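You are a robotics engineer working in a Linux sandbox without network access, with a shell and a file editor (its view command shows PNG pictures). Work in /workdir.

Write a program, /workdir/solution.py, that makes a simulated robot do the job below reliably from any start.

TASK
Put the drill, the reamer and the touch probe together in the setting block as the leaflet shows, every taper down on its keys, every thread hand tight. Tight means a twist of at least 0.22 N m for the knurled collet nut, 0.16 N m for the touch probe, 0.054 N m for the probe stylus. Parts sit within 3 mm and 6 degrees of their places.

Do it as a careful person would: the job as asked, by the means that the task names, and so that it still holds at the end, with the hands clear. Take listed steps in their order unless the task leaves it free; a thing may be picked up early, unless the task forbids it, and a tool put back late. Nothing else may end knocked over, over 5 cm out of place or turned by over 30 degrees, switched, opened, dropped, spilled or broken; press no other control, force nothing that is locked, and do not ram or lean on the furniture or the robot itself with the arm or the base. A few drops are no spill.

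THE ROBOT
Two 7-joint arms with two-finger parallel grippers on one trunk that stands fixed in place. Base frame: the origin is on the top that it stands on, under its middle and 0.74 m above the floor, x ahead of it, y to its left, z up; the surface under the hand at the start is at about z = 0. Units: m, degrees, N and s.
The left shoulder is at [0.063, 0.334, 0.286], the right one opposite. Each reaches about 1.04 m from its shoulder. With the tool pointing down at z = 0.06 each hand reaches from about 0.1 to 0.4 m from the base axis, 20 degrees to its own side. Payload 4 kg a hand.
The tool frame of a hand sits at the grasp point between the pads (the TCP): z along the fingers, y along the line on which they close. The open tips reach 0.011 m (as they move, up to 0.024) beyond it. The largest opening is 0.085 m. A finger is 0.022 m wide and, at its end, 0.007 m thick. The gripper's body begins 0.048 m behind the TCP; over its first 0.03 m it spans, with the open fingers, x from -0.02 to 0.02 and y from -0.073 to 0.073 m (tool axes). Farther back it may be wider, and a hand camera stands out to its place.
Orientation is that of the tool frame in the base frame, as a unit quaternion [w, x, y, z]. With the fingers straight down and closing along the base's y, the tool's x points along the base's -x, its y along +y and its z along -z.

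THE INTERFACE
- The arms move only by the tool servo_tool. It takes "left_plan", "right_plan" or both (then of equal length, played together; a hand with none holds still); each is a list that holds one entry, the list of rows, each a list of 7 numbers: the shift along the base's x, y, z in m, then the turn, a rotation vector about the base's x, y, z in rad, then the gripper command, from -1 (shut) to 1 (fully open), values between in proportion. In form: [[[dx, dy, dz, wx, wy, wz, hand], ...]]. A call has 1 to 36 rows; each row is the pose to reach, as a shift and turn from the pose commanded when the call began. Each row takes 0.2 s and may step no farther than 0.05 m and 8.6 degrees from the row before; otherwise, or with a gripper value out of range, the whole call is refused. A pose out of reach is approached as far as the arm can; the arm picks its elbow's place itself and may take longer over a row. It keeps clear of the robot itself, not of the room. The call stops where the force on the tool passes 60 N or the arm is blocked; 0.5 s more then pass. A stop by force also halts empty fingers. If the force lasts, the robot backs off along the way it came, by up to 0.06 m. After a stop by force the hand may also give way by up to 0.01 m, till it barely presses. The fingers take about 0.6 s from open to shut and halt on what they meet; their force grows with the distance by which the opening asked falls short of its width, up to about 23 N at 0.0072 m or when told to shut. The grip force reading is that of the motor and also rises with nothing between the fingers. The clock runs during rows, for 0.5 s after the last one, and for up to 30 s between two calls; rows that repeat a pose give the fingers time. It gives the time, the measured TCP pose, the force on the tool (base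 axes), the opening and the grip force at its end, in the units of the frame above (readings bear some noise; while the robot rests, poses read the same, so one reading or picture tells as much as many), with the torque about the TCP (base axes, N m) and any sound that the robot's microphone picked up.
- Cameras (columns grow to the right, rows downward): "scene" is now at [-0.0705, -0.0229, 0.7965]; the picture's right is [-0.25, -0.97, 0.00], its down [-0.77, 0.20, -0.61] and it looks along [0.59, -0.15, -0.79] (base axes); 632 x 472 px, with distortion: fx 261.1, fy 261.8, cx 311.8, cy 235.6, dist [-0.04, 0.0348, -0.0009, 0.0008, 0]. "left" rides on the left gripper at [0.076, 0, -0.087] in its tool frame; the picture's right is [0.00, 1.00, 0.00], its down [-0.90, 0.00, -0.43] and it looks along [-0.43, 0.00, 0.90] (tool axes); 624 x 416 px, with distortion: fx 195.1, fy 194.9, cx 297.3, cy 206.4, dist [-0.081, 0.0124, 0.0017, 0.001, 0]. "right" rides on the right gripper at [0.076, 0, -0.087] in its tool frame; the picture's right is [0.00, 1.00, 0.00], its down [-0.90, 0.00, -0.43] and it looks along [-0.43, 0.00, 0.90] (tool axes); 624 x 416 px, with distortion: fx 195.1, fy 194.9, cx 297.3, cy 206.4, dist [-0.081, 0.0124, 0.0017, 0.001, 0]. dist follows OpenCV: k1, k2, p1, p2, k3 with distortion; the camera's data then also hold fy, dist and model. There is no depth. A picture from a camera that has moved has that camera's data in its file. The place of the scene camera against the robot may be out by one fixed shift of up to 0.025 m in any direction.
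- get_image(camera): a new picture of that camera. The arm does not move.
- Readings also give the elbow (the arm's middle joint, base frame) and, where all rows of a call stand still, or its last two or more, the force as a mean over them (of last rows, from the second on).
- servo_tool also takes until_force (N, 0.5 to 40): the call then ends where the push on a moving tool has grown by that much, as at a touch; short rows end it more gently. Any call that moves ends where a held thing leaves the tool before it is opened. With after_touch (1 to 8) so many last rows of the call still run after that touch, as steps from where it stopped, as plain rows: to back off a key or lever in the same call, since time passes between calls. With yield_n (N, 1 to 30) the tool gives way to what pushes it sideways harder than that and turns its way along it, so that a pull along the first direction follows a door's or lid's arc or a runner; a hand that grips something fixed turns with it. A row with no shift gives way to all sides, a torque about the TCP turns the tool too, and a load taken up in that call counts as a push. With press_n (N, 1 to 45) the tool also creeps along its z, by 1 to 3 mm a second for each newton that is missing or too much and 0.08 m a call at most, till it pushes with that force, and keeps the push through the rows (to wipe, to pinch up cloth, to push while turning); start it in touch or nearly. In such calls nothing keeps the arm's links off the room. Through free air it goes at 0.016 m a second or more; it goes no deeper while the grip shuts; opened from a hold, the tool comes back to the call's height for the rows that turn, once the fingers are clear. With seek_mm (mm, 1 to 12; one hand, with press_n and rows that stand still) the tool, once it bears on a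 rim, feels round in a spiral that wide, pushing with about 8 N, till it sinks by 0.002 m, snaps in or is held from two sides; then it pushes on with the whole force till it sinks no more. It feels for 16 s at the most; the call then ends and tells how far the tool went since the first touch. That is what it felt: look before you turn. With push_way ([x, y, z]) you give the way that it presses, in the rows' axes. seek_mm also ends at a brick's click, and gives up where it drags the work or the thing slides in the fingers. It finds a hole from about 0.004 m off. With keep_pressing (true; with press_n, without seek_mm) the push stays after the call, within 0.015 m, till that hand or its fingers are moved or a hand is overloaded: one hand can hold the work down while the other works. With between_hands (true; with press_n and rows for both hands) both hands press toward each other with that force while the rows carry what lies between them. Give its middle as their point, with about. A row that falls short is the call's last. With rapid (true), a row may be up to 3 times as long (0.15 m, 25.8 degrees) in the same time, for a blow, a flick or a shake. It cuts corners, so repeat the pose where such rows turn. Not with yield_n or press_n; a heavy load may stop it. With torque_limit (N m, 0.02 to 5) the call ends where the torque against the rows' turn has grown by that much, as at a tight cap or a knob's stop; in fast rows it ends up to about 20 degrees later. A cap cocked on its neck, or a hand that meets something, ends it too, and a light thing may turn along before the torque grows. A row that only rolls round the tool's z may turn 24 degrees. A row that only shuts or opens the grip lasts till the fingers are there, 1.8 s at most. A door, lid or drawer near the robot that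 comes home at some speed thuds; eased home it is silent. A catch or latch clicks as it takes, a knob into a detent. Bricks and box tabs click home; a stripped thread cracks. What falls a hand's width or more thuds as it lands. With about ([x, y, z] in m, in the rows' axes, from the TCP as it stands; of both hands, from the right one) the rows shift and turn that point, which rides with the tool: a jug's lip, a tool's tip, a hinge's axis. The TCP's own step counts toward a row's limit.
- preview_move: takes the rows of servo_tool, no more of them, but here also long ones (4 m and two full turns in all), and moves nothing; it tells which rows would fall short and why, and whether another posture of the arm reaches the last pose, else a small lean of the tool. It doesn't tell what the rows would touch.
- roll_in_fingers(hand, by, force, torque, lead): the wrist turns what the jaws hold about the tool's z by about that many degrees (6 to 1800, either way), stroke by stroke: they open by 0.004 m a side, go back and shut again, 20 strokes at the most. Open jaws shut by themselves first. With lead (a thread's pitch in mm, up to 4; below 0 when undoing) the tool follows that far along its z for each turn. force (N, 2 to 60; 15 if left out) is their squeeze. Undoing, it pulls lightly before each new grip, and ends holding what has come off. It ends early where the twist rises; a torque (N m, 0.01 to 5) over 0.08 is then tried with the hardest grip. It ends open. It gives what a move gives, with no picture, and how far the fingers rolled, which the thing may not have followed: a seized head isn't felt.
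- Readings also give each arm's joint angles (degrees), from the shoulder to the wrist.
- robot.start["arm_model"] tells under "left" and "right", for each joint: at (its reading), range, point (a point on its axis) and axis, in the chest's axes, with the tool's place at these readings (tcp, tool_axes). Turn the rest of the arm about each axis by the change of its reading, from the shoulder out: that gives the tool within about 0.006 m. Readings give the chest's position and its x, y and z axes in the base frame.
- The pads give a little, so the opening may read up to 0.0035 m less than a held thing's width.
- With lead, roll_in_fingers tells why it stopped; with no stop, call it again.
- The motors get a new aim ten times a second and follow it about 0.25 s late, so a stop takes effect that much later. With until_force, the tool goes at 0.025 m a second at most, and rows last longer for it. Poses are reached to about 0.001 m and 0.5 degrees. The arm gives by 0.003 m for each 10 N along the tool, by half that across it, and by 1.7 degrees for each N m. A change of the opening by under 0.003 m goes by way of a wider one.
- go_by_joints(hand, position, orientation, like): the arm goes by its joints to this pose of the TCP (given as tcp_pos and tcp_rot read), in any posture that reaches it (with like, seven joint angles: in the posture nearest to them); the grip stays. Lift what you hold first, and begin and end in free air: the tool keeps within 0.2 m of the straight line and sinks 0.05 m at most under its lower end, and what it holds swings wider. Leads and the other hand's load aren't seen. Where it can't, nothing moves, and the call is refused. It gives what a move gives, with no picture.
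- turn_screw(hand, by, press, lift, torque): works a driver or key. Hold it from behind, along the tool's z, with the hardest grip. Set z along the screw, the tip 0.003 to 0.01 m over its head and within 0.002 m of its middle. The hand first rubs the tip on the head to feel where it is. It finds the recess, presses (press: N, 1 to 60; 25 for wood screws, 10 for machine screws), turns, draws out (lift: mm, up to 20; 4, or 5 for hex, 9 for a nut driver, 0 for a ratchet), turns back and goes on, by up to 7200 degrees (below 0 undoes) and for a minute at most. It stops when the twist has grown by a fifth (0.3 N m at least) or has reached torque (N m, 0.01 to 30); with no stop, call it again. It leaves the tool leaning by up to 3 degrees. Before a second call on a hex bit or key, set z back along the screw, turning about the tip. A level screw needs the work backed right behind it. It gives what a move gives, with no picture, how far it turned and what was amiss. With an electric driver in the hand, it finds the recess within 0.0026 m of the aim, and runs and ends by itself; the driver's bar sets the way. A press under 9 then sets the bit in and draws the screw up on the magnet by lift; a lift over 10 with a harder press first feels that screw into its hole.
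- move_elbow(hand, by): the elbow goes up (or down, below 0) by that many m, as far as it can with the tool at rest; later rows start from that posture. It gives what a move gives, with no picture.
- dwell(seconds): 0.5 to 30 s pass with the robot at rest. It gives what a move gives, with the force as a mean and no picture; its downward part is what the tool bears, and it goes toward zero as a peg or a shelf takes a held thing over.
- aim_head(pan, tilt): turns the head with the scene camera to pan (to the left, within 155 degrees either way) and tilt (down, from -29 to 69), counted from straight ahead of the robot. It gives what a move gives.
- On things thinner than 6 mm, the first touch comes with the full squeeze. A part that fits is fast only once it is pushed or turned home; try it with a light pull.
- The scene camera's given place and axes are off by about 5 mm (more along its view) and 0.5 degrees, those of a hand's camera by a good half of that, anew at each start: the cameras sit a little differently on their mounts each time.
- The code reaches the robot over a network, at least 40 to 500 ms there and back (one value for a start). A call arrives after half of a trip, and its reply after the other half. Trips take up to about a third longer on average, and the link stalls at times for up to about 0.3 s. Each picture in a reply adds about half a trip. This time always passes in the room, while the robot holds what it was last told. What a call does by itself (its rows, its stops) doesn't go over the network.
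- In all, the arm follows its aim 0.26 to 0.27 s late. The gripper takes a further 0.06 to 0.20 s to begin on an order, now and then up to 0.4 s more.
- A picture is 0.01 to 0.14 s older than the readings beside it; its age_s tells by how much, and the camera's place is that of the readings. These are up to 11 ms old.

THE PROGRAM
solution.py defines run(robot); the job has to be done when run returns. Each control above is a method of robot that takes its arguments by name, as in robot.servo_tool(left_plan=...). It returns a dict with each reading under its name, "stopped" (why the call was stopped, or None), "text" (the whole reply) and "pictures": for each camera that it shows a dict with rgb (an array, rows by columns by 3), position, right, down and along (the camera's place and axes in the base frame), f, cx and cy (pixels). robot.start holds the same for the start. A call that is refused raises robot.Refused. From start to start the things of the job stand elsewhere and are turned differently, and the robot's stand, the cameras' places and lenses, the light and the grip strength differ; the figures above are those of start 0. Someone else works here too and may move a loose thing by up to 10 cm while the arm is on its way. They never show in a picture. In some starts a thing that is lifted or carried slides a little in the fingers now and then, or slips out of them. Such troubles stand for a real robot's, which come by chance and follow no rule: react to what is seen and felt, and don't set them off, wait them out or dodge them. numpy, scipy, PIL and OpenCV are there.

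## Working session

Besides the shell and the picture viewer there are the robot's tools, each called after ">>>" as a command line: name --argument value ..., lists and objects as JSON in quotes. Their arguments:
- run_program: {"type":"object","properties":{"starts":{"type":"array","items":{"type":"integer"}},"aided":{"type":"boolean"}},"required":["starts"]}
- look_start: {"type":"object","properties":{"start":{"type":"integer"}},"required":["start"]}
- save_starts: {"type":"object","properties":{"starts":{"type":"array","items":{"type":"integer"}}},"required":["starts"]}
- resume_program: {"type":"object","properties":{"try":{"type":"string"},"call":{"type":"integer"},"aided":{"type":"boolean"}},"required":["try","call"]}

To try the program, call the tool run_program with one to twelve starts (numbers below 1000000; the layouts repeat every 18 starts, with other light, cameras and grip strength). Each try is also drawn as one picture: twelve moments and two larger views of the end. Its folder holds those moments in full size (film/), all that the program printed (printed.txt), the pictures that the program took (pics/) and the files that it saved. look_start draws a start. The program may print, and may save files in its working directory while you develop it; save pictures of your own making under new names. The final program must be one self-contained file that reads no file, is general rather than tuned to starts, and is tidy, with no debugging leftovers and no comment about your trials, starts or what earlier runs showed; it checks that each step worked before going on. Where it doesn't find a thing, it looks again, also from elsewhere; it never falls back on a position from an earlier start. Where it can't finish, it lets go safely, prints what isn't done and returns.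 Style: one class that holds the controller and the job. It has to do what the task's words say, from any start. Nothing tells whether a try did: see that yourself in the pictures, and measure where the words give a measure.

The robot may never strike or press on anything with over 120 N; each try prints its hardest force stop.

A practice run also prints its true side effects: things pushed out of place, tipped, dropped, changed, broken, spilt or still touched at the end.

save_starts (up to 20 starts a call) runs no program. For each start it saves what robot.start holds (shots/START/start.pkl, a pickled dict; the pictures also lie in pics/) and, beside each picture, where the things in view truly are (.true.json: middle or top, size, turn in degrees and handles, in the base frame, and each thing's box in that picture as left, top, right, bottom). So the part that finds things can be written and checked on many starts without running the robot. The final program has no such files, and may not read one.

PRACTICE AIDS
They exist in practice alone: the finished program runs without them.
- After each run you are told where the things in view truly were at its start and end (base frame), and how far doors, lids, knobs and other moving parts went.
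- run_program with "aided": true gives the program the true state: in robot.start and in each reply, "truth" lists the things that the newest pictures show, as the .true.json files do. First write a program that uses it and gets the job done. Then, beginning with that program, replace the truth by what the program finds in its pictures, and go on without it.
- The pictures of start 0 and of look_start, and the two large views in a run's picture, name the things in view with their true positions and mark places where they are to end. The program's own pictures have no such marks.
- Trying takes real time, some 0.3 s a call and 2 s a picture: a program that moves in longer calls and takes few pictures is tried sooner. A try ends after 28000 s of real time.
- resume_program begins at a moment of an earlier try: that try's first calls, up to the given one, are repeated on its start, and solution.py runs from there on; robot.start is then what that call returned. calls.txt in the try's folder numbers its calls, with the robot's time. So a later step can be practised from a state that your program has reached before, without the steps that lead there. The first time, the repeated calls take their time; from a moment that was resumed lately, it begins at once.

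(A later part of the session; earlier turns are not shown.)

```bash
cd /workdir/dev; ls -la; wc -l *.py; cat build.sh; cat a_geom.py b_parts.py
```

```text
total 288
drwxr-xr-x 2 agent agent  4096 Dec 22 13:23 .
drwxr-xr-x 8 agent agent  4096 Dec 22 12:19 ..
-rw-r--r-- 1 agent agent  9048 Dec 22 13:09 a_geom.py
-rw-r--r-- 1 agent agent  9058 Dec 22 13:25 b_parts.py
-rwxr-xr-x 1 agent agent   220 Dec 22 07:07 build.sh
-rw-r--r-- 1 agent agent 15852 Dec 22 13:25 c_motion.py
-rw-r--r-- 1 agent agent 21812 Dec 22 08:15 d_vision.py
-rw-r--r-- 1 agent agent  2586 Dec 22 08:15 dbg.py
-rw-r--r-- 1 agent agent   501 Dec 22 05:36 e1.py
-rw-r--r-- 1 agent agent  1534 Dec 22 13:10 e10.py
-rw-r--r-- 1 agent agent   974 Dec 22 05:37 e2.py
-rw-r--r-- 1 agent agent  1225 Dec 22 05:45 e3.py
-rw-r--r-- 1 agent agent  2717 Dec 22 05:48 e4.py
-rw-r--r-- 1 agent agent  5082 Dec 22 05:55 e5.py
-rw-r--r-- 1 agent agent   496 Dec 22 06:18 e6.py
-rw-r--r-- 1 agent agent  6660 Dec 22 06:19 e6lib.py
-rw-r--r-- 1 agent agent  1135 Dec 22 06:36 e7.py
-rw-r--r-- 1 agent agent  1397 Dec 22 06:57 e8.py
-rw-r--r-- 1 agent agent   291 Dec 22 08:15 e9.py
-rw-r--r-- 1 agent agent 20594 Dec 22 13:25 f_sight.py
-rw-r--r-- 1 agent agent  2376 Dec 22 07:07 fake.py
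-rw-r--r-- 1 agent agent 20874 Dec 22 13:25 g_job.py
-rw-r--r-- 1 agent agent   827 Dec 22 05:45 k1.py
-rw-r--r-- 1 agent agent   552 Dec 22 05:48 k2.py
-rw-r--r-- 1 agent agent  6649 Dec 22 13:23 off.py
-rw-r--r-- 1 agent agent   382 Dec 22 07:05 t1.py
-rw-r--r-- 1 agent agent  1385 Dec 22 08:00 t10.py
-rw-r--r-- 1 agent agent  2173 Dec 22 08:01 t11.py
-rw-r--r-- 1 agent agent  1253 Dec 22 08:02 t12.py
-rw-r--r-- 1 agent agent   769 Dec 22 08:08 t13.py
-rw-r--r-- 1 agent agent  1599 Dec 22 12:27 t14.py
-rw-r--r-- 1 agent agent   642 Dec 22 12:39 t15.py
-rw-r--r-- 1 agent agent   707 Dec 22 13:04 t16.py
-rw-r--r-- 1 agent agent   640 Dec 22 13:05 t17.py
-rw-r--r-- 1 agent agent  1011 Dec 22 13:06 t18.py
-rw-r--r-- 1 agent agent  1103 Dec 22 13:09 t19.py
-rw-r--r-- 1 agent agent   182 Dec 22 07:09 t2.py
-rw-r--r-- 1 agent agent  1115 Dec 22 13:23 t20.py
-rw-r--r-- 1 agent agent   539 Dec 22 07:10 t3.py
-rw-r--r-- 1 agent agent   571 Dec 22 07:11 t4.py
-rw-r--r-- 1 agent agent  1348 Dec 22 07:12 t5.py
-rw-r--r-- 1 agent agent   397 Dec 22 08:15 t6.py
-rw-r--r-- 1 agent agent  1025 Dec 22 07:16 t7.py
-rw-r--r-- 1 agent agent   983 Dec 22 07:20 t8.py
-rw-r--r-- 1 agent agent   618 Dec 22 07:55 t9.py
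-rw-r--r-- 1 agent agent  2605 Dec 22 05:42 vlib.py
-rw-r--r-- 1 agent agent  3087 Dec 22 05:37 xlib.py
   225 a_geom.py
   156 b_parts.py
   286 c_motion.py
   419 d_vision.py
    42 dbg.py
    11 e1.py
    30 e10.py
    13 e2.py
    21 e3.py
    35 e4.py
    77 e5.py
    11 e6.py
    96 e6lib.py
    16 e7.py
    21 e8.py
     7 e9.py
   363 f_sight.py
    32 fake.py
   397 g_job.py
    14 k1.py
     9 k2.py
   105 off.py
     9 t1.py
    22 t10.py
    36 t11.py
    21 t12.py
    15 t13.py
    25 t14.py
    12 t15.py
    14 t16.py
    13 t17.py
    21 t18.py
    21 t19.py
     6 t2.py
    20 t20.py
    10 t3.py
    12 t4.py
    20 t5.py
     6 t6.py
    15 t7.py
    19 t8.py
    12 t9.py
    45 vlib.py
    58 xlib.py
  2818 total
#!/bin/bash
cd /workdir/dev; cat a_geom.py b_parts.py d_vision.py c_motion.py f_sight.py $(ls g_job.py h_steps.py 2>/dev/null) "$@" > ../solution.py; python -c "import ast;ast.parse(open('/workdir/solution.py').read())"
"""Assembles a drill, a reamer and a touch probe in the setting block."""
from functools import lru_cache, partial
from itertools import product
from types import SimpleNamespace as Thing

import cv2
import numpy as np
from scipy import ndimage
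from scipy.optimize import least_squares
from scipy.spatial.transform import Rotation

HANDS = ("left", "right")
OTHER = {"left": "right", "right": "left"}
X, Y, UP = np.eye(3)
DOWN = np.diag([-1.0, 1.0, -1.0])
MM = 0.001
FULL_OPENING = 0.085
CAMERA = np.array([0.076, 0.0, -0.087])


def unit(v):
    return v / np.maximum(np.linalg.norm(v, axis=-1, keepdims=True), 1e-12)


def norm(v):
    return np.linalg.norm(v, axis=-1)


def spin(axis, angle):
    """Rotation matrices about one unit axis, by an angle or an array of angles (rad)."""
    k = np.array([[0, -axis[2], axis[1]], [axis[2], 0, -axis[0]], [-axis[1], axis[0], 0]])
    angle = np.asarray(angle, float)[..., None, None]
    return np.eye(3) + np.sin(angle) * k + (1 - np.cos(angle)) * (k @ k)


def turn(axis, degrees):
    return spin(axis, np.radians(degrees))


def from_rotvec(w):
    return Rotation.from_rotvec(w).as_matrix()


def to_rotvec(rot):
    return Rotation.from_matrix(rot).as_rotvec()


def heading(degrees):
    return turn(UP, degrees) @ X


def bearing(v):
    return np.degrees(np.arctan2(v[1], v[0]))


def angle_between(a, b):
    return np.degrees(np.arccos(np.clip(np.sum(unit(a) * unit(b), -1), -1, 1)))


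def wrap(angle):
    return (angle + np.pi) % (2 * np.pi) - np.pi


def across(axis):
    """Two unit vectors square to an axis; the first is level."""
    a = np.cross(UP, axis)
    a = unit(a) if norm(a) > 1e-6 else X
    return a, np.cross(axis, a)


def swing(a, b):
    """The shortest rotation that takes unit vector a to b."""
    w = np.cross(a, b)
    return spin(unit(w) if norm(w) > 1e-9 else across(a)[0], np.arctan2(norm(w), a @ b))


def at_height(p, z):
    return np.array([p[0], p[1], z])


def tip_reach(opening):
    """How far the finger tips stand beyond the TCP at an opening."""
    lean = (opening / 2 - 0.0049) / 0.0572
    return min(0.024, 0.011 + 0.0572 * (np.sqrt(1 - lean ** 2) - 0.754))


def hand_spheres(opening):
    """Gripper, camera and wrist as spheres (x, y, z, radius) in the tool frame."""
    tip, half = tip_reach(opening), opening / 2
    finger = [(x, half + y, tip, 0) for x in (-0.011, 0.011) for y in (0, 0.007)]
    finger += [(x, half + 0.0035, tip - 0.0035, 0.0035) for x in (-0.008, 0, 0.008)]
    finger += [(x, half + 0.0065, tip - z, 0.0067) for x in (-0.0055, 0.0055) for z in (0.011, 0.019, 0.027, 0.035)]
    finger += [(x, half + y, tip - 0.049, 0.0105) for x in (-0.009, 0.009) for y in (0.011, 0.021)]
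    knuckle, root = np.array([half + 0.023, tip - 0.05]), np.array([0.062, tip - 0.098])
    finger += [(x, *(knuckle + s * (root - knuckle)), 0.012) for x in (-0.005, 0.005) for s in (0.3, 0.65, 1.0)]
    body = [(0, y, -0.068, 0.021) for y in (-0.022, 0, 0.022)]
    body += [(0, y, -0.09, 0.023) for y in (-0.025, 0.025)]
    body += [(0, 0, -z, 0.042) for z in (0.125, 0.16, 0.195, 0.23)]
    body += [(0.081, 0, -0.099, 0.025), (0.05, 0, -0.115, 0.018), (-0.045, 0, -0.098, 0.021)]
    body += [(0.06, y, -0.155, 0.023) for y in (-0.028, 0, 0.028)]
    return np.array(finger + [(x, -y, z, r) for x, y, z, r in finger] + body)


def box(centre, rot, half):
    return ("box", np.asarray(centre, float), rot, np.asarray(half, float))


def rod(a, b, radius):
    a, b = np.asarray(a, float), np.asarray(b, float)
    return ("rod", (a + b) / 2, unit(b - a), np.array([radius, norm(b - a) / 2]))


def solid_distance(solid, points):
    """Signed distance of points from a box or a cylinder."""
    kind, centre, frame, half = solid
    d = points - centre
    if kind == "box":
        out = np.abs(d @ frame) - half
    else:
        h = d @ frame
        out = np.stack([np.sqrt(np.maximum(np.sum(d * d, -1) - h * h, 0)), np.abs(h)], -1) - half
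    return norm(np.maximum(out, 0)) + np.minimum(out.max(-1), 0)


def clearance(spheres, solids, limit=0.06):
    """Least gap, up to a limit, between each set of spheres (..., n, 4) and the solids."""
    flat = spheres.reshape(-1, 4)
    gap = np.full(len(flat), limit)
    for solid in solids:
        reach = norm(solid[3]) + limit + flat[:, 3]
        d = flat[:, :3] - solid[1]
        near = np.flatnonzero(np.einsum("ij,ij->i", d, d) < reach * reach)
        if len(near):
            gap[near] = np.minimum(gap[near], solid_distance(solid, flat[near, :3]) - flat[near, 3])
    return gap.reshape(spheres.shape[:-1]).min(-1)


def placed(spheres, pos, rot):
    """Spheres of the tool frame carried to one or many poses."""
    centres = np.einsum("...ij,nj->...ni", rot, spheres[:, :3]) + np.asarray(pos)[..., None, :]
    return np.concatenate([centres, np.broadcast_to(spheres[:, 3:], centres.shape[:-1] + (1,))], -1)


# ---------------------------------------------------------------- arm kinematics

def forward(arm, q):
    """Joint points, joint axes, TCP and tool axes for joint angles (..., 7) in rad."""
    q = np.asarray(q, float) - arm.at
    rot, shift = np.broadcast_to(np.eye(3), q.shape[:-1] + (3, 3)), np.zeros(q.shape[:-1] + (3,))
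    points, axes = [], []
    for i in range(7):
        points.append(rot @ arm.points[i] + shift)
        axes.append(rot @ arm.axes[i])
        rot = rot @ spin(arm.axes[i], q[..., i])
        shift = points[-1] - rot @ arm.points[i]
    return np.stack(points, -2), np.stack(axes, -2), rot @ arm.tcp + shift, rot @ arm.tool


def make_arm(model, chest):
    arm = Thing(at=np.radians(model["at"]), limits=np.radians(model["range"]), points=model["point"] + chest,
                axes=unit(np.array(model["axis"])), tcp=model["tcp"] + chest,
                tool=Rotation.from_matrix(np.transpose(model["tool_axes"])).as_matrix())
    arm.points, arm.axes, arm.tcp, arm.tool = forward(arm, np.zeros(7))
    arm.at = np.zeros(7)
    arm.limits[2], arm.limits[5, 0] = np.radians([-125, 125]), np.radians(5)
    arm.signs = np.sign(arm.axes.sum(1))
    arm.shoulder = at_height(arm.points[0], arm.points[1, 2])
    arm.upper, arm.fore, arm.hand = np.diff([*arm.points[[1, 3, 5], 2], arm.tcp[2]])
    return arm


def refine(arm, q, pos, rot, steps=4):
    """Newton steps from joint angles q toward a tool pose; returns the angles and what is missing."""
    for step in range(steps + 1):
        points, axes, tcp, tool = forward(arm, q)
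        twist = np.cross(np.swapaxes(tool, -1, -2), np.swapaxes(rot, -1, -2)).sum(-2) / 2
        error = np.concatenate([pos - tcp, 0.2 * twist], -1)
        if step < steps:
            jac = np.concatenate([np.cross(axes, tcp[..., None, :] - points), 0.2 * axes], -1)
            square = np.swapaxes(jac, -1, -2) @ jac + 1e-5 * np.eye(6)
            q = q + np.clip((jac @ np.linalg.solve(square, error[..., None]))[..., 0], -0.4, 0.4)
    return q, norm(error)


def postures(arm, pos, rot, swivels):
    """Rough joint angles (poses, postures, 7) for tool poses, with the elbow swivelled by each of some angles."""
    def euler(r, sign):
        return np.stack([np.arctan2(sign * r[..., 1, 2], sign * r[..., 0, 2]),
                         sign * np.arccos(np.clip(r[..., 2, 2], -1, 1)),
                         np.arctan2(sign * r[..., 2, 1], -sign * r[..., 2, 0])], -1)

    line = pos - arm.hand * rot[:, :, 2] - arm.shoulder
    span, line = norm(line), unit(line)
    bend = np.arccos(np.clip((span ** 2 - arm.upper ** 2 - arm.fore ** 2) / (2 * arm.upper * arm.fore), -1, 1))
    rise = np.arctan2(arm.fore * np.sin(bend), arm.upper + arm.fore * np.cos(bend))[:, None, None]
    side = unit(np.cross(UP, line))[:, None]
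    top = np.cross(line[:, None], side)
    swivels = np.radians(swivels)[None, :, None]
    out = np.cos(swivels) * top + np.sin(swivels) * side
    upper = np.cos(rise) * line[:, None] + np.sin(rise) * out
    hinge = np.cross(out, line[:, None])
    frame = np.stack([np.cross(hinge, upper), hinge, upper], -1)
    wrist = np.swapaxes(frame @ spin(Y, bend)[:, None], -1, -2) @ (rot @ arm.tool.T)[:, None]
    bends = np.broadcast_to(bend[:, None, None], frame.shape[:2] + (1,))
    return np.concatenate([np.concatenate([euler(frame, s), bends, euler(wrist, arm.signs[5])], -1)
                           for s in (1, -1)], 1) * arm.signs


def limit_room(arm, q):
    return np.minimum(q - arm.limits[:, 0], arm.limits[:, 1] - q)


def effort(a, b):
    """How far apart two postures are; the big joints count most."""
    return norm((b - a) * (1, 1, 0.8, 0.8, 0.5, 0.5, 0.35))


def link_spheres(points):
    """Upper arm, forearm and wrist as spheres, from the joint points."""
    rows = []
    for a, b, radius, count in ((1, 3, 0.056, 8), (3, 5, 0.05, 7), (5, 6, 0.046, 3)):
        for s in np.linspace(0, 1, count) if a < 5 else (0.25, 0.5):
            centre = points[..., a, :] * (1 - s) + points[..., b, :] * s
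            rows.append(np.concatenate([centre, np.full(centre.shape[:-1] + (1,), radius)], -1))
    return np.stack(rows, -2)


# ---------------------------------------------------------------- the things of the job

BLACK, WHITE, RED, ORANGE, GOLD, TEAL, STEEL = range(7)

# Round things: (height, radius, colour up to the next point) in mm, along the axis as they stand in the end.
TAPER = [(-64, 0, STEEL), (-64, 3.5, STEEL), (-62, 5.3, STEEL), (-58, 5.3, STEEL), (-56, 3.5, STEEL), (-51, 3.5, STEEL),
         (-51, 6.5, STEEL), (-47, 6.5, STEEL), (-47, 8.8, STEEL)]
FLANGE = [(0, 15.8), (0, 23), (10.5, 23), (12.5, 19.5), (14.5, 19.5), (16.5, 23), (21, 23)]
PROFILES = {
    "chuck": TAPER + [(h, r, BLACK) for h, r in FLANGE]
             + [(21, 16, BLACK), (31, 16, STEEL), (43, 16, STEEL), (43, 15.6, STEEL), (54, 15.6, STEEL), (54, 12.5, STEEL), (29, 9.5, STEEL), (29, 0, STEEL)],
    "shank": TAPER + [(h, r, STEEL) for h, r in FLANGE]
             + [(21, 16, STEEL), (30, 16, STEEL), (30, 6, STEEL), (43, 6, STEEL), (43, 0, STEEL)],
    "collet": [(0, 5.3, STEEL), (0, 9.6, STEEL), (26, 12.5, STEEL), (31, 12.5, STEEL), (34, 11.6, STEEL), (34, 5.6, BLACK)],
    "nut": [(0, 16.5, BLACK), (0, 21.5, BLACK), (22, 21.5, BLACK), (22, 20.5, BLACK), (27, 20.5, BLACK), (27, 9, BLACK),
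            (23, 9, BLACK), (23, 16.5, BLACK)],
    "probe": [(14, 0, BLACK), (14, 6, BLACK), (0, 6, BLACK), (0, 22, BLACK), (14, 22, RED), (26, 22, WHITE), (28, 22, WHITE),
              (34, 15.5, WHITE), (34, 7.8, STEEL), (42, 7.8, STEEL), (42, 2.4, BLACK), (35, 2.4, BLACK), (35, 0, BLACK)],
    "drill": [(0, 0, GOLD), (0, 5, GOLD), (86, 5, GOLD), (89, 0, GOLD)],
    "reamer": [(0, 0, STEEL), (0, 5, STEEL), (44, 5, STEEL), (46, 4.6, STEEL), (76, 4.6, STEEL), (76, 0, STEEL)],
    "stylus": [(0, 0, STEEL), (0, 2, STEEL), (6, 2, STEEL), (6, 6.3, STEEL), (20, 6.3, STEEL), (20, 1.7, STEEL),
               (48.5, 1.7, RED), (50, 3.1, RED), (52.7, 3.1, RED), (54.5, 1, RED), (54.5, 0, RED)],
    "socket": [(12, 0, STEEL), (12, 26.6, STEEL), (77.7, 26.6, STEEL), (77.7, 16.8, STEEL), (30, 9.5, STEEL), (30, 0, STEEL)],
    "cup": [(8, 0, RED), (8, 26.6, RED), (74, 26.6, RED), (74, 16.3, RED), (28, 10, RED), (28, 0, RED)],
}

# The same as cylinders (from, to, radius), for keeping clear of them.
HULLS = {
    "chuck": [(-64, -47, 6.5), (-47, -30, 11.3), (-30, -15, 13.5), (-15, 0, 15.8), (0, 21, 23), (21, 54, 16)],
    "shank": [(-64, -47, 6.5), (-47, -30, 11.3), (-30, -15, 13.5), (-15, 0, 15.8), (0, 21, 23), (21, 30, 16), (30, 43, 6)],
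    "collet": [(0, 34, 12.5)],
    "nut": [(0, 27, 21.5)],
    "probe": [(0, 31, 22), (31, 42, 8)],
    "drill": [(0, 89, 5)],
    "reamer": [(0, 76, 5)],
    "stylus": [(0, 6, 2), (6, 20, 6.5), (20, 54.5, 3)],
}
HULLS = {kind: np.array(rods) * MM for kind, rods in HULLS.items()}

# How each kind may rest on the bench (the rise of its axis in degrees), and the least score that counts as seeing it.
RESTS = {"chuck": (0, 14, -90), "nut": (90, -90, 0), "probe": (90, 0), "shank": (0, 16), "collet": (90, -90, 0),
         "drill": (0,), "reamer": (0,), "stylus": (-8,)}
LEAST = {"chuck": 0.15, "nut": 0.28, "probe": 0.22, "shank": 0.075, "collet": 0.12, "drill": 0.2, "reamer": 0.12, "stylus": 0.12}

# What stays hidden of a part in its seat or in its hole of the board: all below this height on its axis.
SUNK = {"chuck": -0.001, "shank": -0.001, "collet": 0.025, "drill": 0.034, "reamer": 0.034, "nut": -0.001, "probe": -0.001,
        "stylus": 0.005}

# Heights over the bench of a part's origin: clear of what it goes on, safely in or on, and home.
SEATS = {kind: Thing(clear=clear, entered=entered, home=home) for kinds, clear, entered, home in (
    (("chuck", "shank"), 0.152, 0.092, 0.078), (("collet",), 0.136, 0.116, 0.108), (("drill", "reamer"), 0.146, 0.125, 0.108),
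    (("nut",), 0.203, 0.1275, 0.12), (("probe",), 0.125, 0.116, 0.108), (("stylus",), 0.154, 0.1486, 0.1445)) for kind in kinds}

# Pitch (mm) and the twist (N m) to tighten with, well over what the task asks for.
THREADS = {"nut": (1.5, 0.4), "probe": (1.5, 0.33), "stylus": (0.7, 0.11)}

# Where to hold: height on the axis, width, reach of the tips past that point, how firm that is, and the angles of the
# hand to the axis, best first. A weak grip may sag and serves to move a part aside; a slight one only to pull it along.
FIRM, WEAK, SLIGHT = range(3)
ASLANT = (0, 20, 35, 48, 60, 75, 90, 120, 135)
ACROSS = (90, 75, 110, 55, 130, 40, 145)
ON_HOLDER = [(0.012, 0.046, 0.013, FIRM, (55, 45, 65, 75, 35, 90, 110, 130)), (-0.014, 0.03, 0.011, SLIGHT, (90, 110, 130)),
             (-0.034, 0.0245, 0.008, SLIGHT, ACROSS), (-0.057, 0.0106, 0.004, SLIGHT, ACROSS)]
GRIPS = {
    "chuck": ON_HOLDER + [(0.043, 0.0315, 0.011, FIRM, (0,)), (0.038, 0.0318, 0.011, WEAK, (75, 90, 55, 40))],
    "shank": ON_HOLDER + [(0.026, 0.032, 0.0035, FIRM, (0,)), (0.033, 0.032, 0.011, WEAK, (90, 75))],
    "collet": [(0.03, 0.025, 0.0045, FIRM, ASLANT), (0.02, 0.025, 0.008, WEAK, (90, 120, 135, 160, 180))],
    "drill": [(0.07, 0.01, 0.012, FIRM, ASLANT), (0.02, 0.01, 0.012, WEAK, ACROSS)],
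    "reamer": [(0.06, 0.0095, 0.012, FIRM, ASLANT), (0.02, 0.01, 0.012, WEAK, ACROSS)],
    "nut": [(0.016, 0.043, 0.006, FIRM, ASLANT), (0.008, 0.043, 0.006, WEAK, (160, 180))],
    "probe": [(0.016, 0.044, 0.008, FIRM, ASLANT), (0.008, 0.044, 0.006, WEAK, (160, 180))],
    "stylus": [(0.015, 0.0128, 0.005, FIRM, ASLANT)],
}

# The steps of the leaflet: what goes on which socket, counted from the left as seen from the front.
STEPS = [[("chuck", 0), ("chuck", 1), ("shank", 2)], [("collet", 0), ("collet", 1)], [("drill", 0), ("reamer", 1)],
         [("nut", 0), ("nut", 1)], [("probe", 2)], [("stylus", 2)]]

HOLDERS = ("chuck", "shank")
HOVER, LIFT, RELEASE, SLIDE = 0.06, 0.09, 0.014, 0.012
WALL = 0.39
HOLES = (-0.06, 0, 0.06)
HOLE_FLOORS = {"drill": 0.004, "reamer": 0.004, "stylus": 0.016}
SOCKETS = np.array([-0.1, 0, 0.1])
CUPS = np.array([-0.08, 0, 0.08])
LANDMARKS = {"block": [("socket", (x, 0, 0.0777)) for x in SOCKETS], "carrier": [("cup", (0, y, 0.074)) for y in CUPS]}
LEAFLET = turn(X, -28.9)


def part_solids(part):
    return [rod(part.pos + a * part.axis, part.pos + b * part.axis, r) for a, b, r in HULLS[part.kind]]


def part_spheres(kind, pos, axis):
    rows = []
    for a, b, r in HULLS[kind]:
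        inset = min(0.7 * r, (b - a) / 2)
        for h in np.linspace(a + inset, b - inset, int((b - a - 2 * inset) / max(r, 0.008)) + 2):
            rows.append((*(pos + h * axis), r))
    return np.array(rows)


def upright(axis):
    return abs(axis[2]) > 0.9999


def has_room(kind, pos, axis, solids):
    """Whether a part could be at a pose without reaching into the solids."""
    return clearance(part_spheres(kind, pos, axis), solids) > -max(0.003, 0.3 * HULLS[kind][:, 2].max())


def fixture_solids(name, pos, rot):
    """The block, carrier, board or leaflet at a place: its flat foot first, then what stands on it."""
    def slab(centre, half, frame=np.eye(3)):
        return box(pos + rot @ centre, rot @ frame, half)

    def post(x, y, top, radius):
        return rod(pos + rot @ (x, y, 0), pos + rot @ (x, y, top), radius)

    if name == "block":
        return [slab((0, 0, 0.007), (0.15, 0.04, 0.007))] + [post(x, 0, 0.084, 0.0265) for x in SOCKETS]
    if name == "carrier":
        return [slab((0, 0, 0.004), (0.05, 0.115, 0.004))] + [post(0, y, 0.074, 0.0275) for y in CUPS]
    if name == "board":
        return [slab((0, 0, 0.011), (0.05, 0.09, 0.011))]
    return [slab((0, 0, 0.002), (0.214, 0.1, 0.002)), slab((0, -0.023, 0.1325), (0.215, 0.007, 0.155), LEAFLET),
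            slab((0, 0.04, 0.1), (0.015, 0.055, 0.1))]


@lru_cache(None)
def grips_of(kind):
    """The ways to hold a kind of part, as its place in the tool frame, cheapest first."""
    grips = []
    for height, width, depth, hold, tilts in GRIPS[kind]:
        for rank, tilt in enumerate(tilts):
            for side, shallow in product((1, -1), (0, 0.35, 0.6, 0.8)) if tilt % 180 else [(1, 0)]:
                axis = turn(Y, -side * tilt) @ -UP
                corner = side * shallow * 0.011 * np.sign(90 - tilt)
                point = np.array([corner, 0, tip_reach(width) - (1 - shallow) * depth])
                grip = Thing(kind=kind, pos=point - height * axis, axis=axis, height=height, width=width, tilt=tilt,
                             hold=min(hold + (shallow > 0.5 + 0.2 * (hold == FIRM) and kind in HOLDERS), SLIGHT),
                             cost=0.3 * rank + 4 * shallow + 2 * hold + (tilt > 0 and tilts[0] == 0))
                if clearance(hand_spheres(width), part_solids(grip)) > -0.002:
                    grips.append(grip)
    return sorted(grips, key=lambda grip: grip.cost)


def tool_poses(grip, pos, axis, step=15):
    """The poses of the tool, all round the axis, that hold a part at a pose with a grip."""
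    y = turn(axis, np.arange(0, 360, step)) @ across(axis)[0]
    inner = unit(Y - grip.axis[1] * grip.axis)
    rot = np.stack([0 * y + axis, y, np.cross(axis, y)], -1) @ np.array([grip.axis, inner, np.cross(grip.axis, inner)])
    rot = rot[rot[:, 2, 2] < -0.2]
    return pos - rot @ grip.pos, rot
```

```bash
cd /workdir/dev; cat c_motion.py
```

```text
Setback = RuntimeError


class Job:
    """The controller and the job."""

    def __init__(self, robot):
        self.robot = robot
        self.state = dict(robot.start)
        chest = np.array(self.state["chest position"])
        self.arms = {h: make_arm(self.state["arm_model"][h], chest) for h in HANDS}
        self.opening = {h: FULL_OPENING for h in HANDS}
        self.held = {h: None for h in HANDS}
        self.random = np.random.default_rng(0)
        self.fixtures = {}
        self.walls = []
        self.parts = [Thing(kind=kind, pos=None, axis=UP, last=None, socket=None, grip=None, tight=False, done=False,
                            twists=0, misses=0) for step in STEPS for kind, _ in step]
        self.parked = set()
        self.visited = {h: [self.joints(h)] for h in HANDS}
        self.trunk = [rod((0, 0, 0), (0, 0, 0.065), 0.052), box((-0.045, 0, 0.075), np.eye(3), (0.12, 0.028, 0.018)),
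                      rod((-0.03, 0, 0.09), (-0.16, 0, 0.8), 0.03), rod((-0.16, 0, 0.72), (-0.16, 0, 1.0), 0.13)]
        self.mounts = {camera: np.zeros(6) for camera in (*HANDS, "scene")}
        self.places = {}
        self.active = HANDS[0]
        self.work = np.array([0.3, 0, 0])

    # ------------------------------------------------------------ readings and plain moves

    def call(self, name, **arguments):
        reply = getattr(self.robot, name)(**arguments)
        self.state.update(reply)
        return reply

    def pose(self, hand):
        w, x, y, z = self.state[hand + "_tcp_rot"]
        return np.array(self.state[hand + "_tcp_pos"]), Rotation.from_quat([x, y, z, w]).as_matrix()

    def joints(self, hand):
        return np.radians(self.state[hand + "_joint angles"])

    def gap(self, hand):
        return self.state[hand + "_opening"]

    def force(self, hand):
        return np.array(self.state[hand + "_force"])

    def play(self, hand, rows, **options):
        """Plays rows of (shift, turn) with the present grip."""
        grip = float(np.clip(2 * self.opening[hand] / FULL_OPENING - 1, -1, 1))
        plan = [[*map(float, shift), *map(float, twist), grip] for shift, twist in rows]
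        return self.call("servo_tool", **{hand + "_plan": [plan]}, **options)

    def shift(self, hand, by, twist=np.zeros(3), step=0.03, turn_step=7.0, rest=0, **options):
        count = int(np.clip(np.ceil(max(norm(by) / step, np.degrees(norm(twist)) / turn_step)), 1, 36 - rest))
        shares = [min(1, (i + 1) / count) for i in range(count + rest)]
        return self.play(hand, [(s * by, s * twist) for s in shares], **options)

    def line(self, hand, pos, rot=None, **options):
        here, facing = self.pose(hand)
        return self.shift(hand, pos - here, np.zeros(3) if rot is None else to_rotvec(rot @ facing.T), **options)

    def fingers(self, hand, opening):
        self.opening[hand] = min(opening, FULL_OPENING)
        return self.shift(hand, np.zeros(3), rest=1)

    # ------------------------------------------------------------ room for the arms

    def things(self, without=()):
        """The solids on the bench."""
        solids = [s for name, group in self.fixtures.items() if name not in without for s in group]
        for part in self.parts:
            if part.pos is not None and not any(part is p for p in (*without, *self.held.values())):
                solids += part_solids(part)
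        return solids

    def feet(self, radius):
        return [rod(at_height(arm.shoulder, 0), arm.shoulder, radius) for arm in self.arms.values()]

    def carried(self, hand):
        """What the hand holds, as spheres in the tool frame."""
        part = self.held[hand]
        return np.zeros((0, 4)) if part is None else part_spheres(part.kind, part.grip.pos, part.grip.axis)

    def arm_solids(self, hand):
        points, _, pos, rot = forward(self.arms[hand], self.joints(hand))
        solids = [rod(at_height(points[0], 0), at_height(points[0], 0.34), 0.055)]
        for a, b, radius in ((points[1], points[3], 0.056), (points[3], points[5], 0.05)):
            solids.append(rod(a - radius * unit(b - a), b + radius * unit(b - a), radius))
        solids.append(rod(points[5], points[6], 0.046))
        solids.append(box(pos + rot @ (0.02, 0, -0.125), rot, (0.08, 0.05, 0.045)))
        solids.append(box(pos + rot @ (0, 0, -0.04), rot, (0.022, 0.075, 0.064)))
        for *centre, radius in placed(self.carried(hand), pos, rot):
            solids.append(box(centre, np.eye(3), (radius, radius, radius)))
        return solids

    def room(self, hand, q, solids, opening=None, load=None, alone=False):
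        """How much room (m) the arm has in each posture, beyond its links' allowances; alone: the other arm will make way."""
        points, _, pos, rot = forward(self.arms[hand], q)
        tool = hand_spheres(self.gap(hand) if opening is None else opening)
        tool = placed(np.concatenate([tool, self.carried(hand) if load is None else load]), pos, rot)
        links = link_spheres(points)
        robot = self.trunk + self.arm_solids(OTHER[hand])[:1 if alone and OTHER[hand] not in self.parked else None]
        foot = self.arms[hand].shoulder
        own = [rod(at_height(foot, 0), at_height(foot, 0.34), 0.055)]
        upper = tool[..., :, None, :3] - links[..., None, :8, :3]
        gaps = [clearance(tool, solids), (tool[..., 2] - tool[..., 3]).min(-1) + 0.001,
                clearance(tool, robot[:2] + own) - 0.008, clearance(tool, robot[2:] + self.walls) - 0.02,
                (norm(upper) - tool[..., 3:] - 0.056).min((-1, -2)) - 0.015,
                clearance(links[..., 2:, :], solids) - 0.012, (links[..., 2] - links[..., 3]).min(-1) - 0.015,
                clearance(links, robot + self.walls, 0.09) - 0.022, clearance(links[..., 11:, :], own) - 0.01]
        return np.min(gaps, 0)

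    def awkwardness(self, hand, q):
        """A cost for postures near the ends of the joints, near a straight wrist or with the elbow out."""
        arm = self.arms[hand]
        points = forward(arm, q)[0]
        line = unit(points[..., 5, :] - arm.shoulder)
        lean = np.sum((points[..., 3, :] - arm.shoulder) * unit(np.cross(UP, line)), -1)
        ends = np.maximum(1 - limit_room(arm, q) / np.radians([30, 20, 60, 12, 60, 20, 35]), 0)
        return 2 * np.sum(ends ** 2, -1) + 12 * lean ** 2

    def track(self, hand, q, poses):
        """Follows tool poses from postures q; returns the postures on the way and which starts get through."""
        arm, way, good = self.arms[hand], [], True
        for pos, rot in poses:
            q, error = refine(arm, q, pos, rot, 2)
            good = good & (error < 0.0015) & (limit_room(arm, q).min(-1) > np.radians(3))
            way.append(q)
        return np.stack(way, -2), good

    def solutions(self, hand, pos, rot, swivels=(-50, -25, 0, 25, 50)):
        """Joint angles for many tool poses: the angles, and the index of the pose that each belongs to."""
        arm = self.arms[hand]
        q = postures(arm, pos, rot, np.array(swivels, float))
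        index = np.repeat(np.arange(len(pos)), q.shape[1])
        q = q.reshape(-1, 7)
        keep = limit_room(arm, q).min(-1) > 0
        q, error = refine(arm, q[keep], pos[index[keep]], rot[index[keep]], 3)
        good = (error < 0.001) & (limit_room(arm, q).min(-1) > np.radians(4))
        return q[good], index[keep][good]

    def choose(self, hand, chains, costs, solids, least=0.002, start=None, **body):
        """Picks the best of several chains of tool poses, each (pos (n, 3), rot (n, 3, 3)) of one length.

        Returns its cost, its index and the postures at its first and last pose, or None."""
        if not len(chains):
            return None
        pos, rot = np.array([c[0] for c in chains]), np.array([c[1] for c in chains])
        start = self.joints(hand) if start is None else start
        q, index = self.solutions(hand, pos[:, 0], rot[:, 0])
        near, error = refine(self.arms[hand], np.tile(start, (len(pos), 1)), pos[:, 0], rot[:, 0], 8)
        q, index = np.concatenate([q, near[error < 0.001]]), np.concatenate([index, np.flatnonzero(error < 0.001)])
        if not len(q):
            return None
        way, good = self.track(hand, q, [(pos[index, i], rot[index, i]) for i in range(pos.shape[1])])
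        way, index = way[good], index[good]
        cost = np.asarray(costs)[index] + self.awkwardness(hand, way).max(-1)
        cost += 0.3 * np.abs(way[:, 0] - start).max(-1) + 0.05 * np.abs(way[:, 0] - start).sum(-1)
        order = np.argsort(cost)[:480]
        for first in range(0, len(order), 40):
            some = order[first:first + 40]
            free = self.room(hand, way[some], solids, **body).min(-1) > least
            if free.any():
                best = some[np.argmax(free)]
                return Thing(cost=cost[best], index=index[best], first=way[best, 0], last=way[best, -1])
        return None

    # ------------------------------------------------------------ free moves

    def route(self, hand, goal, solids):
        """Postures that lead to the goal with room to spare, joined by straight runs of the joints.

        Ways grow from both ends, first upward and then at random, till two of them can be joined."""
        def free(a, b):
            """The share of each run from postures a to postures b that comes before anything is too near."""
            shares = (1 - np.cos(np.linspace(0, np.pi, int(effort(a, b).max() / 0.045) + 5))) / 2
            q = a + np.multiply.outer(shares, b - a)
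            away = norm(forward(arm, q)[2][..., None, :] - end_pos)
            need = np.minimum(margin, (np.minimum(end_room, 0.01) - 0.002 + 5 * margin * away).min(-1))
            return shares[np.cumprod(self.room(hand, q[1:], solids) >= need[1:], 0).sum(0)]

        def grow(ways, first):
            tips = np.array([way[-1] for way in ways])
            if first:
                roots, rises = np.zeros(4, int), np.outer((0.04, 0.09, 0.16, 0.25), UP)
                aims = refine(arm, tips[roots], forward(arm, tips)[2] + rises, forward(arm, tips[roots])[3])[0]
            else:
                aims = ends[0] + self.random.uniform(-0.3, 1.3, (10, 7)) * (ends[1] - ends[0]) + self.random.normal(0, 0.45, (10, 7))
                aims = np.concatenate([aims, self.random.permutation(self.visited[hand][-8:])[:2]])
                some = self.random.integers(len(tips), size=8)
                roots = np.concatenate([effort(tips, aims[:, None]).argmin(1), some])
                _, _, pos, rot = forward(arm, tips[some])
                pos = pos + self.random.normal(0, 0.06, (8, 3)) + 0.04 * UP
                aims = np.concatenate([aims, refine(arm, tips[some], pos, from_rotvec(self.random.normal(0, 0.2, (8, 3))) @ rot)[0]])
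            steps = np.clip(aims, arm.limits[:, 0] + 0.08, arm.limits[:, 1] - 0.08) - tips[roots]
            steps *= np.minimum(1, 1.1 / (effort(0, steps) + 1e-6))[:, None]
            shares = free(tips[roots], tips[roots] + steps)
            ways += [ways[root] + [tips[root] + (1 if share == 1 else 0.7 * share) * step]
                     for root, share, step in zip(roots, shares, steps) if share * effort(0, step) > 0.06]

        arm, ends = self.arms[hand], np.array([self.joints(hand), goal])
        end_room, end_pos = self.room(hand, ends, solids), forward(arm, ends)[2]
        out, back, tried = [[ends[0]]], [[goal]], set()
        for attempt in range(70):
            margin = 0.02 if attempt < 8 else 0.008
            cost = effort(np.array([way[-1] for way in out])[:, None], np.array([way[-1] for way in back]))
            cost += 0.1 * np.add.outer(*[[len(way) for way in ways] for ways in (out, back)])
            for pair in tried:
                cost[pair] = np.inf
            for _ in range(min(8, cost.size - len(tried))):
                a, b = np.unravel_index(cost.argmin(), cost.shape)
                if free(out[a][-1], back[b][-1]) == 1:
                    way, short = out[a] + back[b][::-1], []
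                    while len(way) > 1:
                        way = way[next((i for i in range(len(way) - 1, 1, -1) if free(way[0], way[i]) == 1), 1):]
                        short.append(way[0])
                    return short
                tried.add((a, b))
                cost[a] += 0.3
                cost[:, b] += 0.3
                cost[a, b] = np.inf
            grow(out, attempt == 0)
            grow(back, attempt == 0)
        raise Setback(f"the {hand} arm finds no way")

    def run_joints(self, hand, goal):
        """One straight run of the joints: as tool rows where the arm follows by itself, else by its joints."""
        arm, start = self.arms[hand], self.joints(hand)
        fine = np.linspace(start, goal, 60)
        _, _, arc, rot = forward(arm, fine)
        pace = max(norm(np.diff(arc, axis=0)).max() / 0.038, np.abs(fine[1] - fine[0]).max() / 0.16,
                   norm(to_rotvec(rot[1:] @ np.swapaxes(rot[:-1], 1, 2))).max() / 0.13)
        count = int(np.ceil(59 * pace)) + 1
        _, _, pos, rot = forward(arm, np.linspace(start, goal, count + 1)[1:])
        way, good = self.track(hand, start, zip(pos, rot))
        here, facing = self.pose(hand)
        twists = to_rotvec(rot @ facing.T)
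        if (count < 35 and good and np.abs(way[-1] - goal).max() < 0.25 and limit_room(arm, way).min() > 0.15
                and norm(twists).max() < 2.8 and norm(np.diff(twists, axis=0, prepend=[np.zeros(3)])).max() < 0.149):
            rows = list(zip(pos - here, twists))
            self.unhindered(hand, self.play(hand, rows + rows[-1:]))
            if np.abs(self.joints(hand) - goal).max() < 0.3 and norm(self.pose(hand)[0] - pos[-1]) < 0.008:
                return
        elif (norm(arc - np.linspace(arc[0], arc[-1], 60)).max() > 0.13
              or arc[:, 2].min() < arc[[0, -1], 2].min() - 0.03):
            self.run_joints(hand, (start + goal) / 2)
            self.run_joints(hand, goal)
            return
        x, y, z, w = map(float, Rotation.from_matrix(rot[-1]).as_quat())
        try:
            self.unhindered(hand, self.call("go_by_joints", hand=hand, position=pos[-1].tolist(),
                                            orientation=[w, x, y, z], like=np.degrees(goal).tolist()))
        except self.robot.Refused as refusal:
            if np.abs(goal - self.joints(hand)).max() < 0.4:
                raise Setback(f"the {hand} arm refuses: {refusal}") from None
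            self.run_joints(hand, (self.joints(hand) + goal) / 2)
            self.run_joints(hand, goal)

    def unhindered(self, hand, reply):
        if reply["stopped"]:
            raise Setback(f"the {hand} arm stopped: {reply['stopped']}")

    def travel(self, hand, goal, solids=None):
        self.parked.discard(hand)
        for posture in self.route(hand, goal, self.things() if solids is None else solids):
            self.visited[hand].append(self.joints(hand))
            self.run_joints(hand, posture)

    def raised(self, hand):
        """A posture with the arm standing up over its own foot."""
        arm, start = self.arms[hand], self.joints(hand)
        q = np.radians([(base, lean, 0, bend, 0, wrist, np.clip(np.degrees(start[6]), -140, 140))
                        for base in range(-150, 151, 15) for lean in (-12, 0) for bend, wrist in ((25, 30), (40, 70))])
        points, _, pos, _ = forward(arm, q)
        nearest = np.minimum(norm(pos[:, :2] - self.work[:2]), norm(points[:, 5, :2] - self.work[:2]))
        cost = 0.5 * np.abs(q - start).max(-1) - nearest - 2 * pos[:, 2] - 3 * np.minimum(norm(pos[:, :2]), 0.4)
        cost += 9 * ramp(self.room(hand, q, self.things()), 0.038, 0)
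        return q[np.argmin(cost)]

    def park(self, hand):
        if hand not in self.parked:
            self.travel(hand, self.raised(hand))
            self.parked.add(hand)
```

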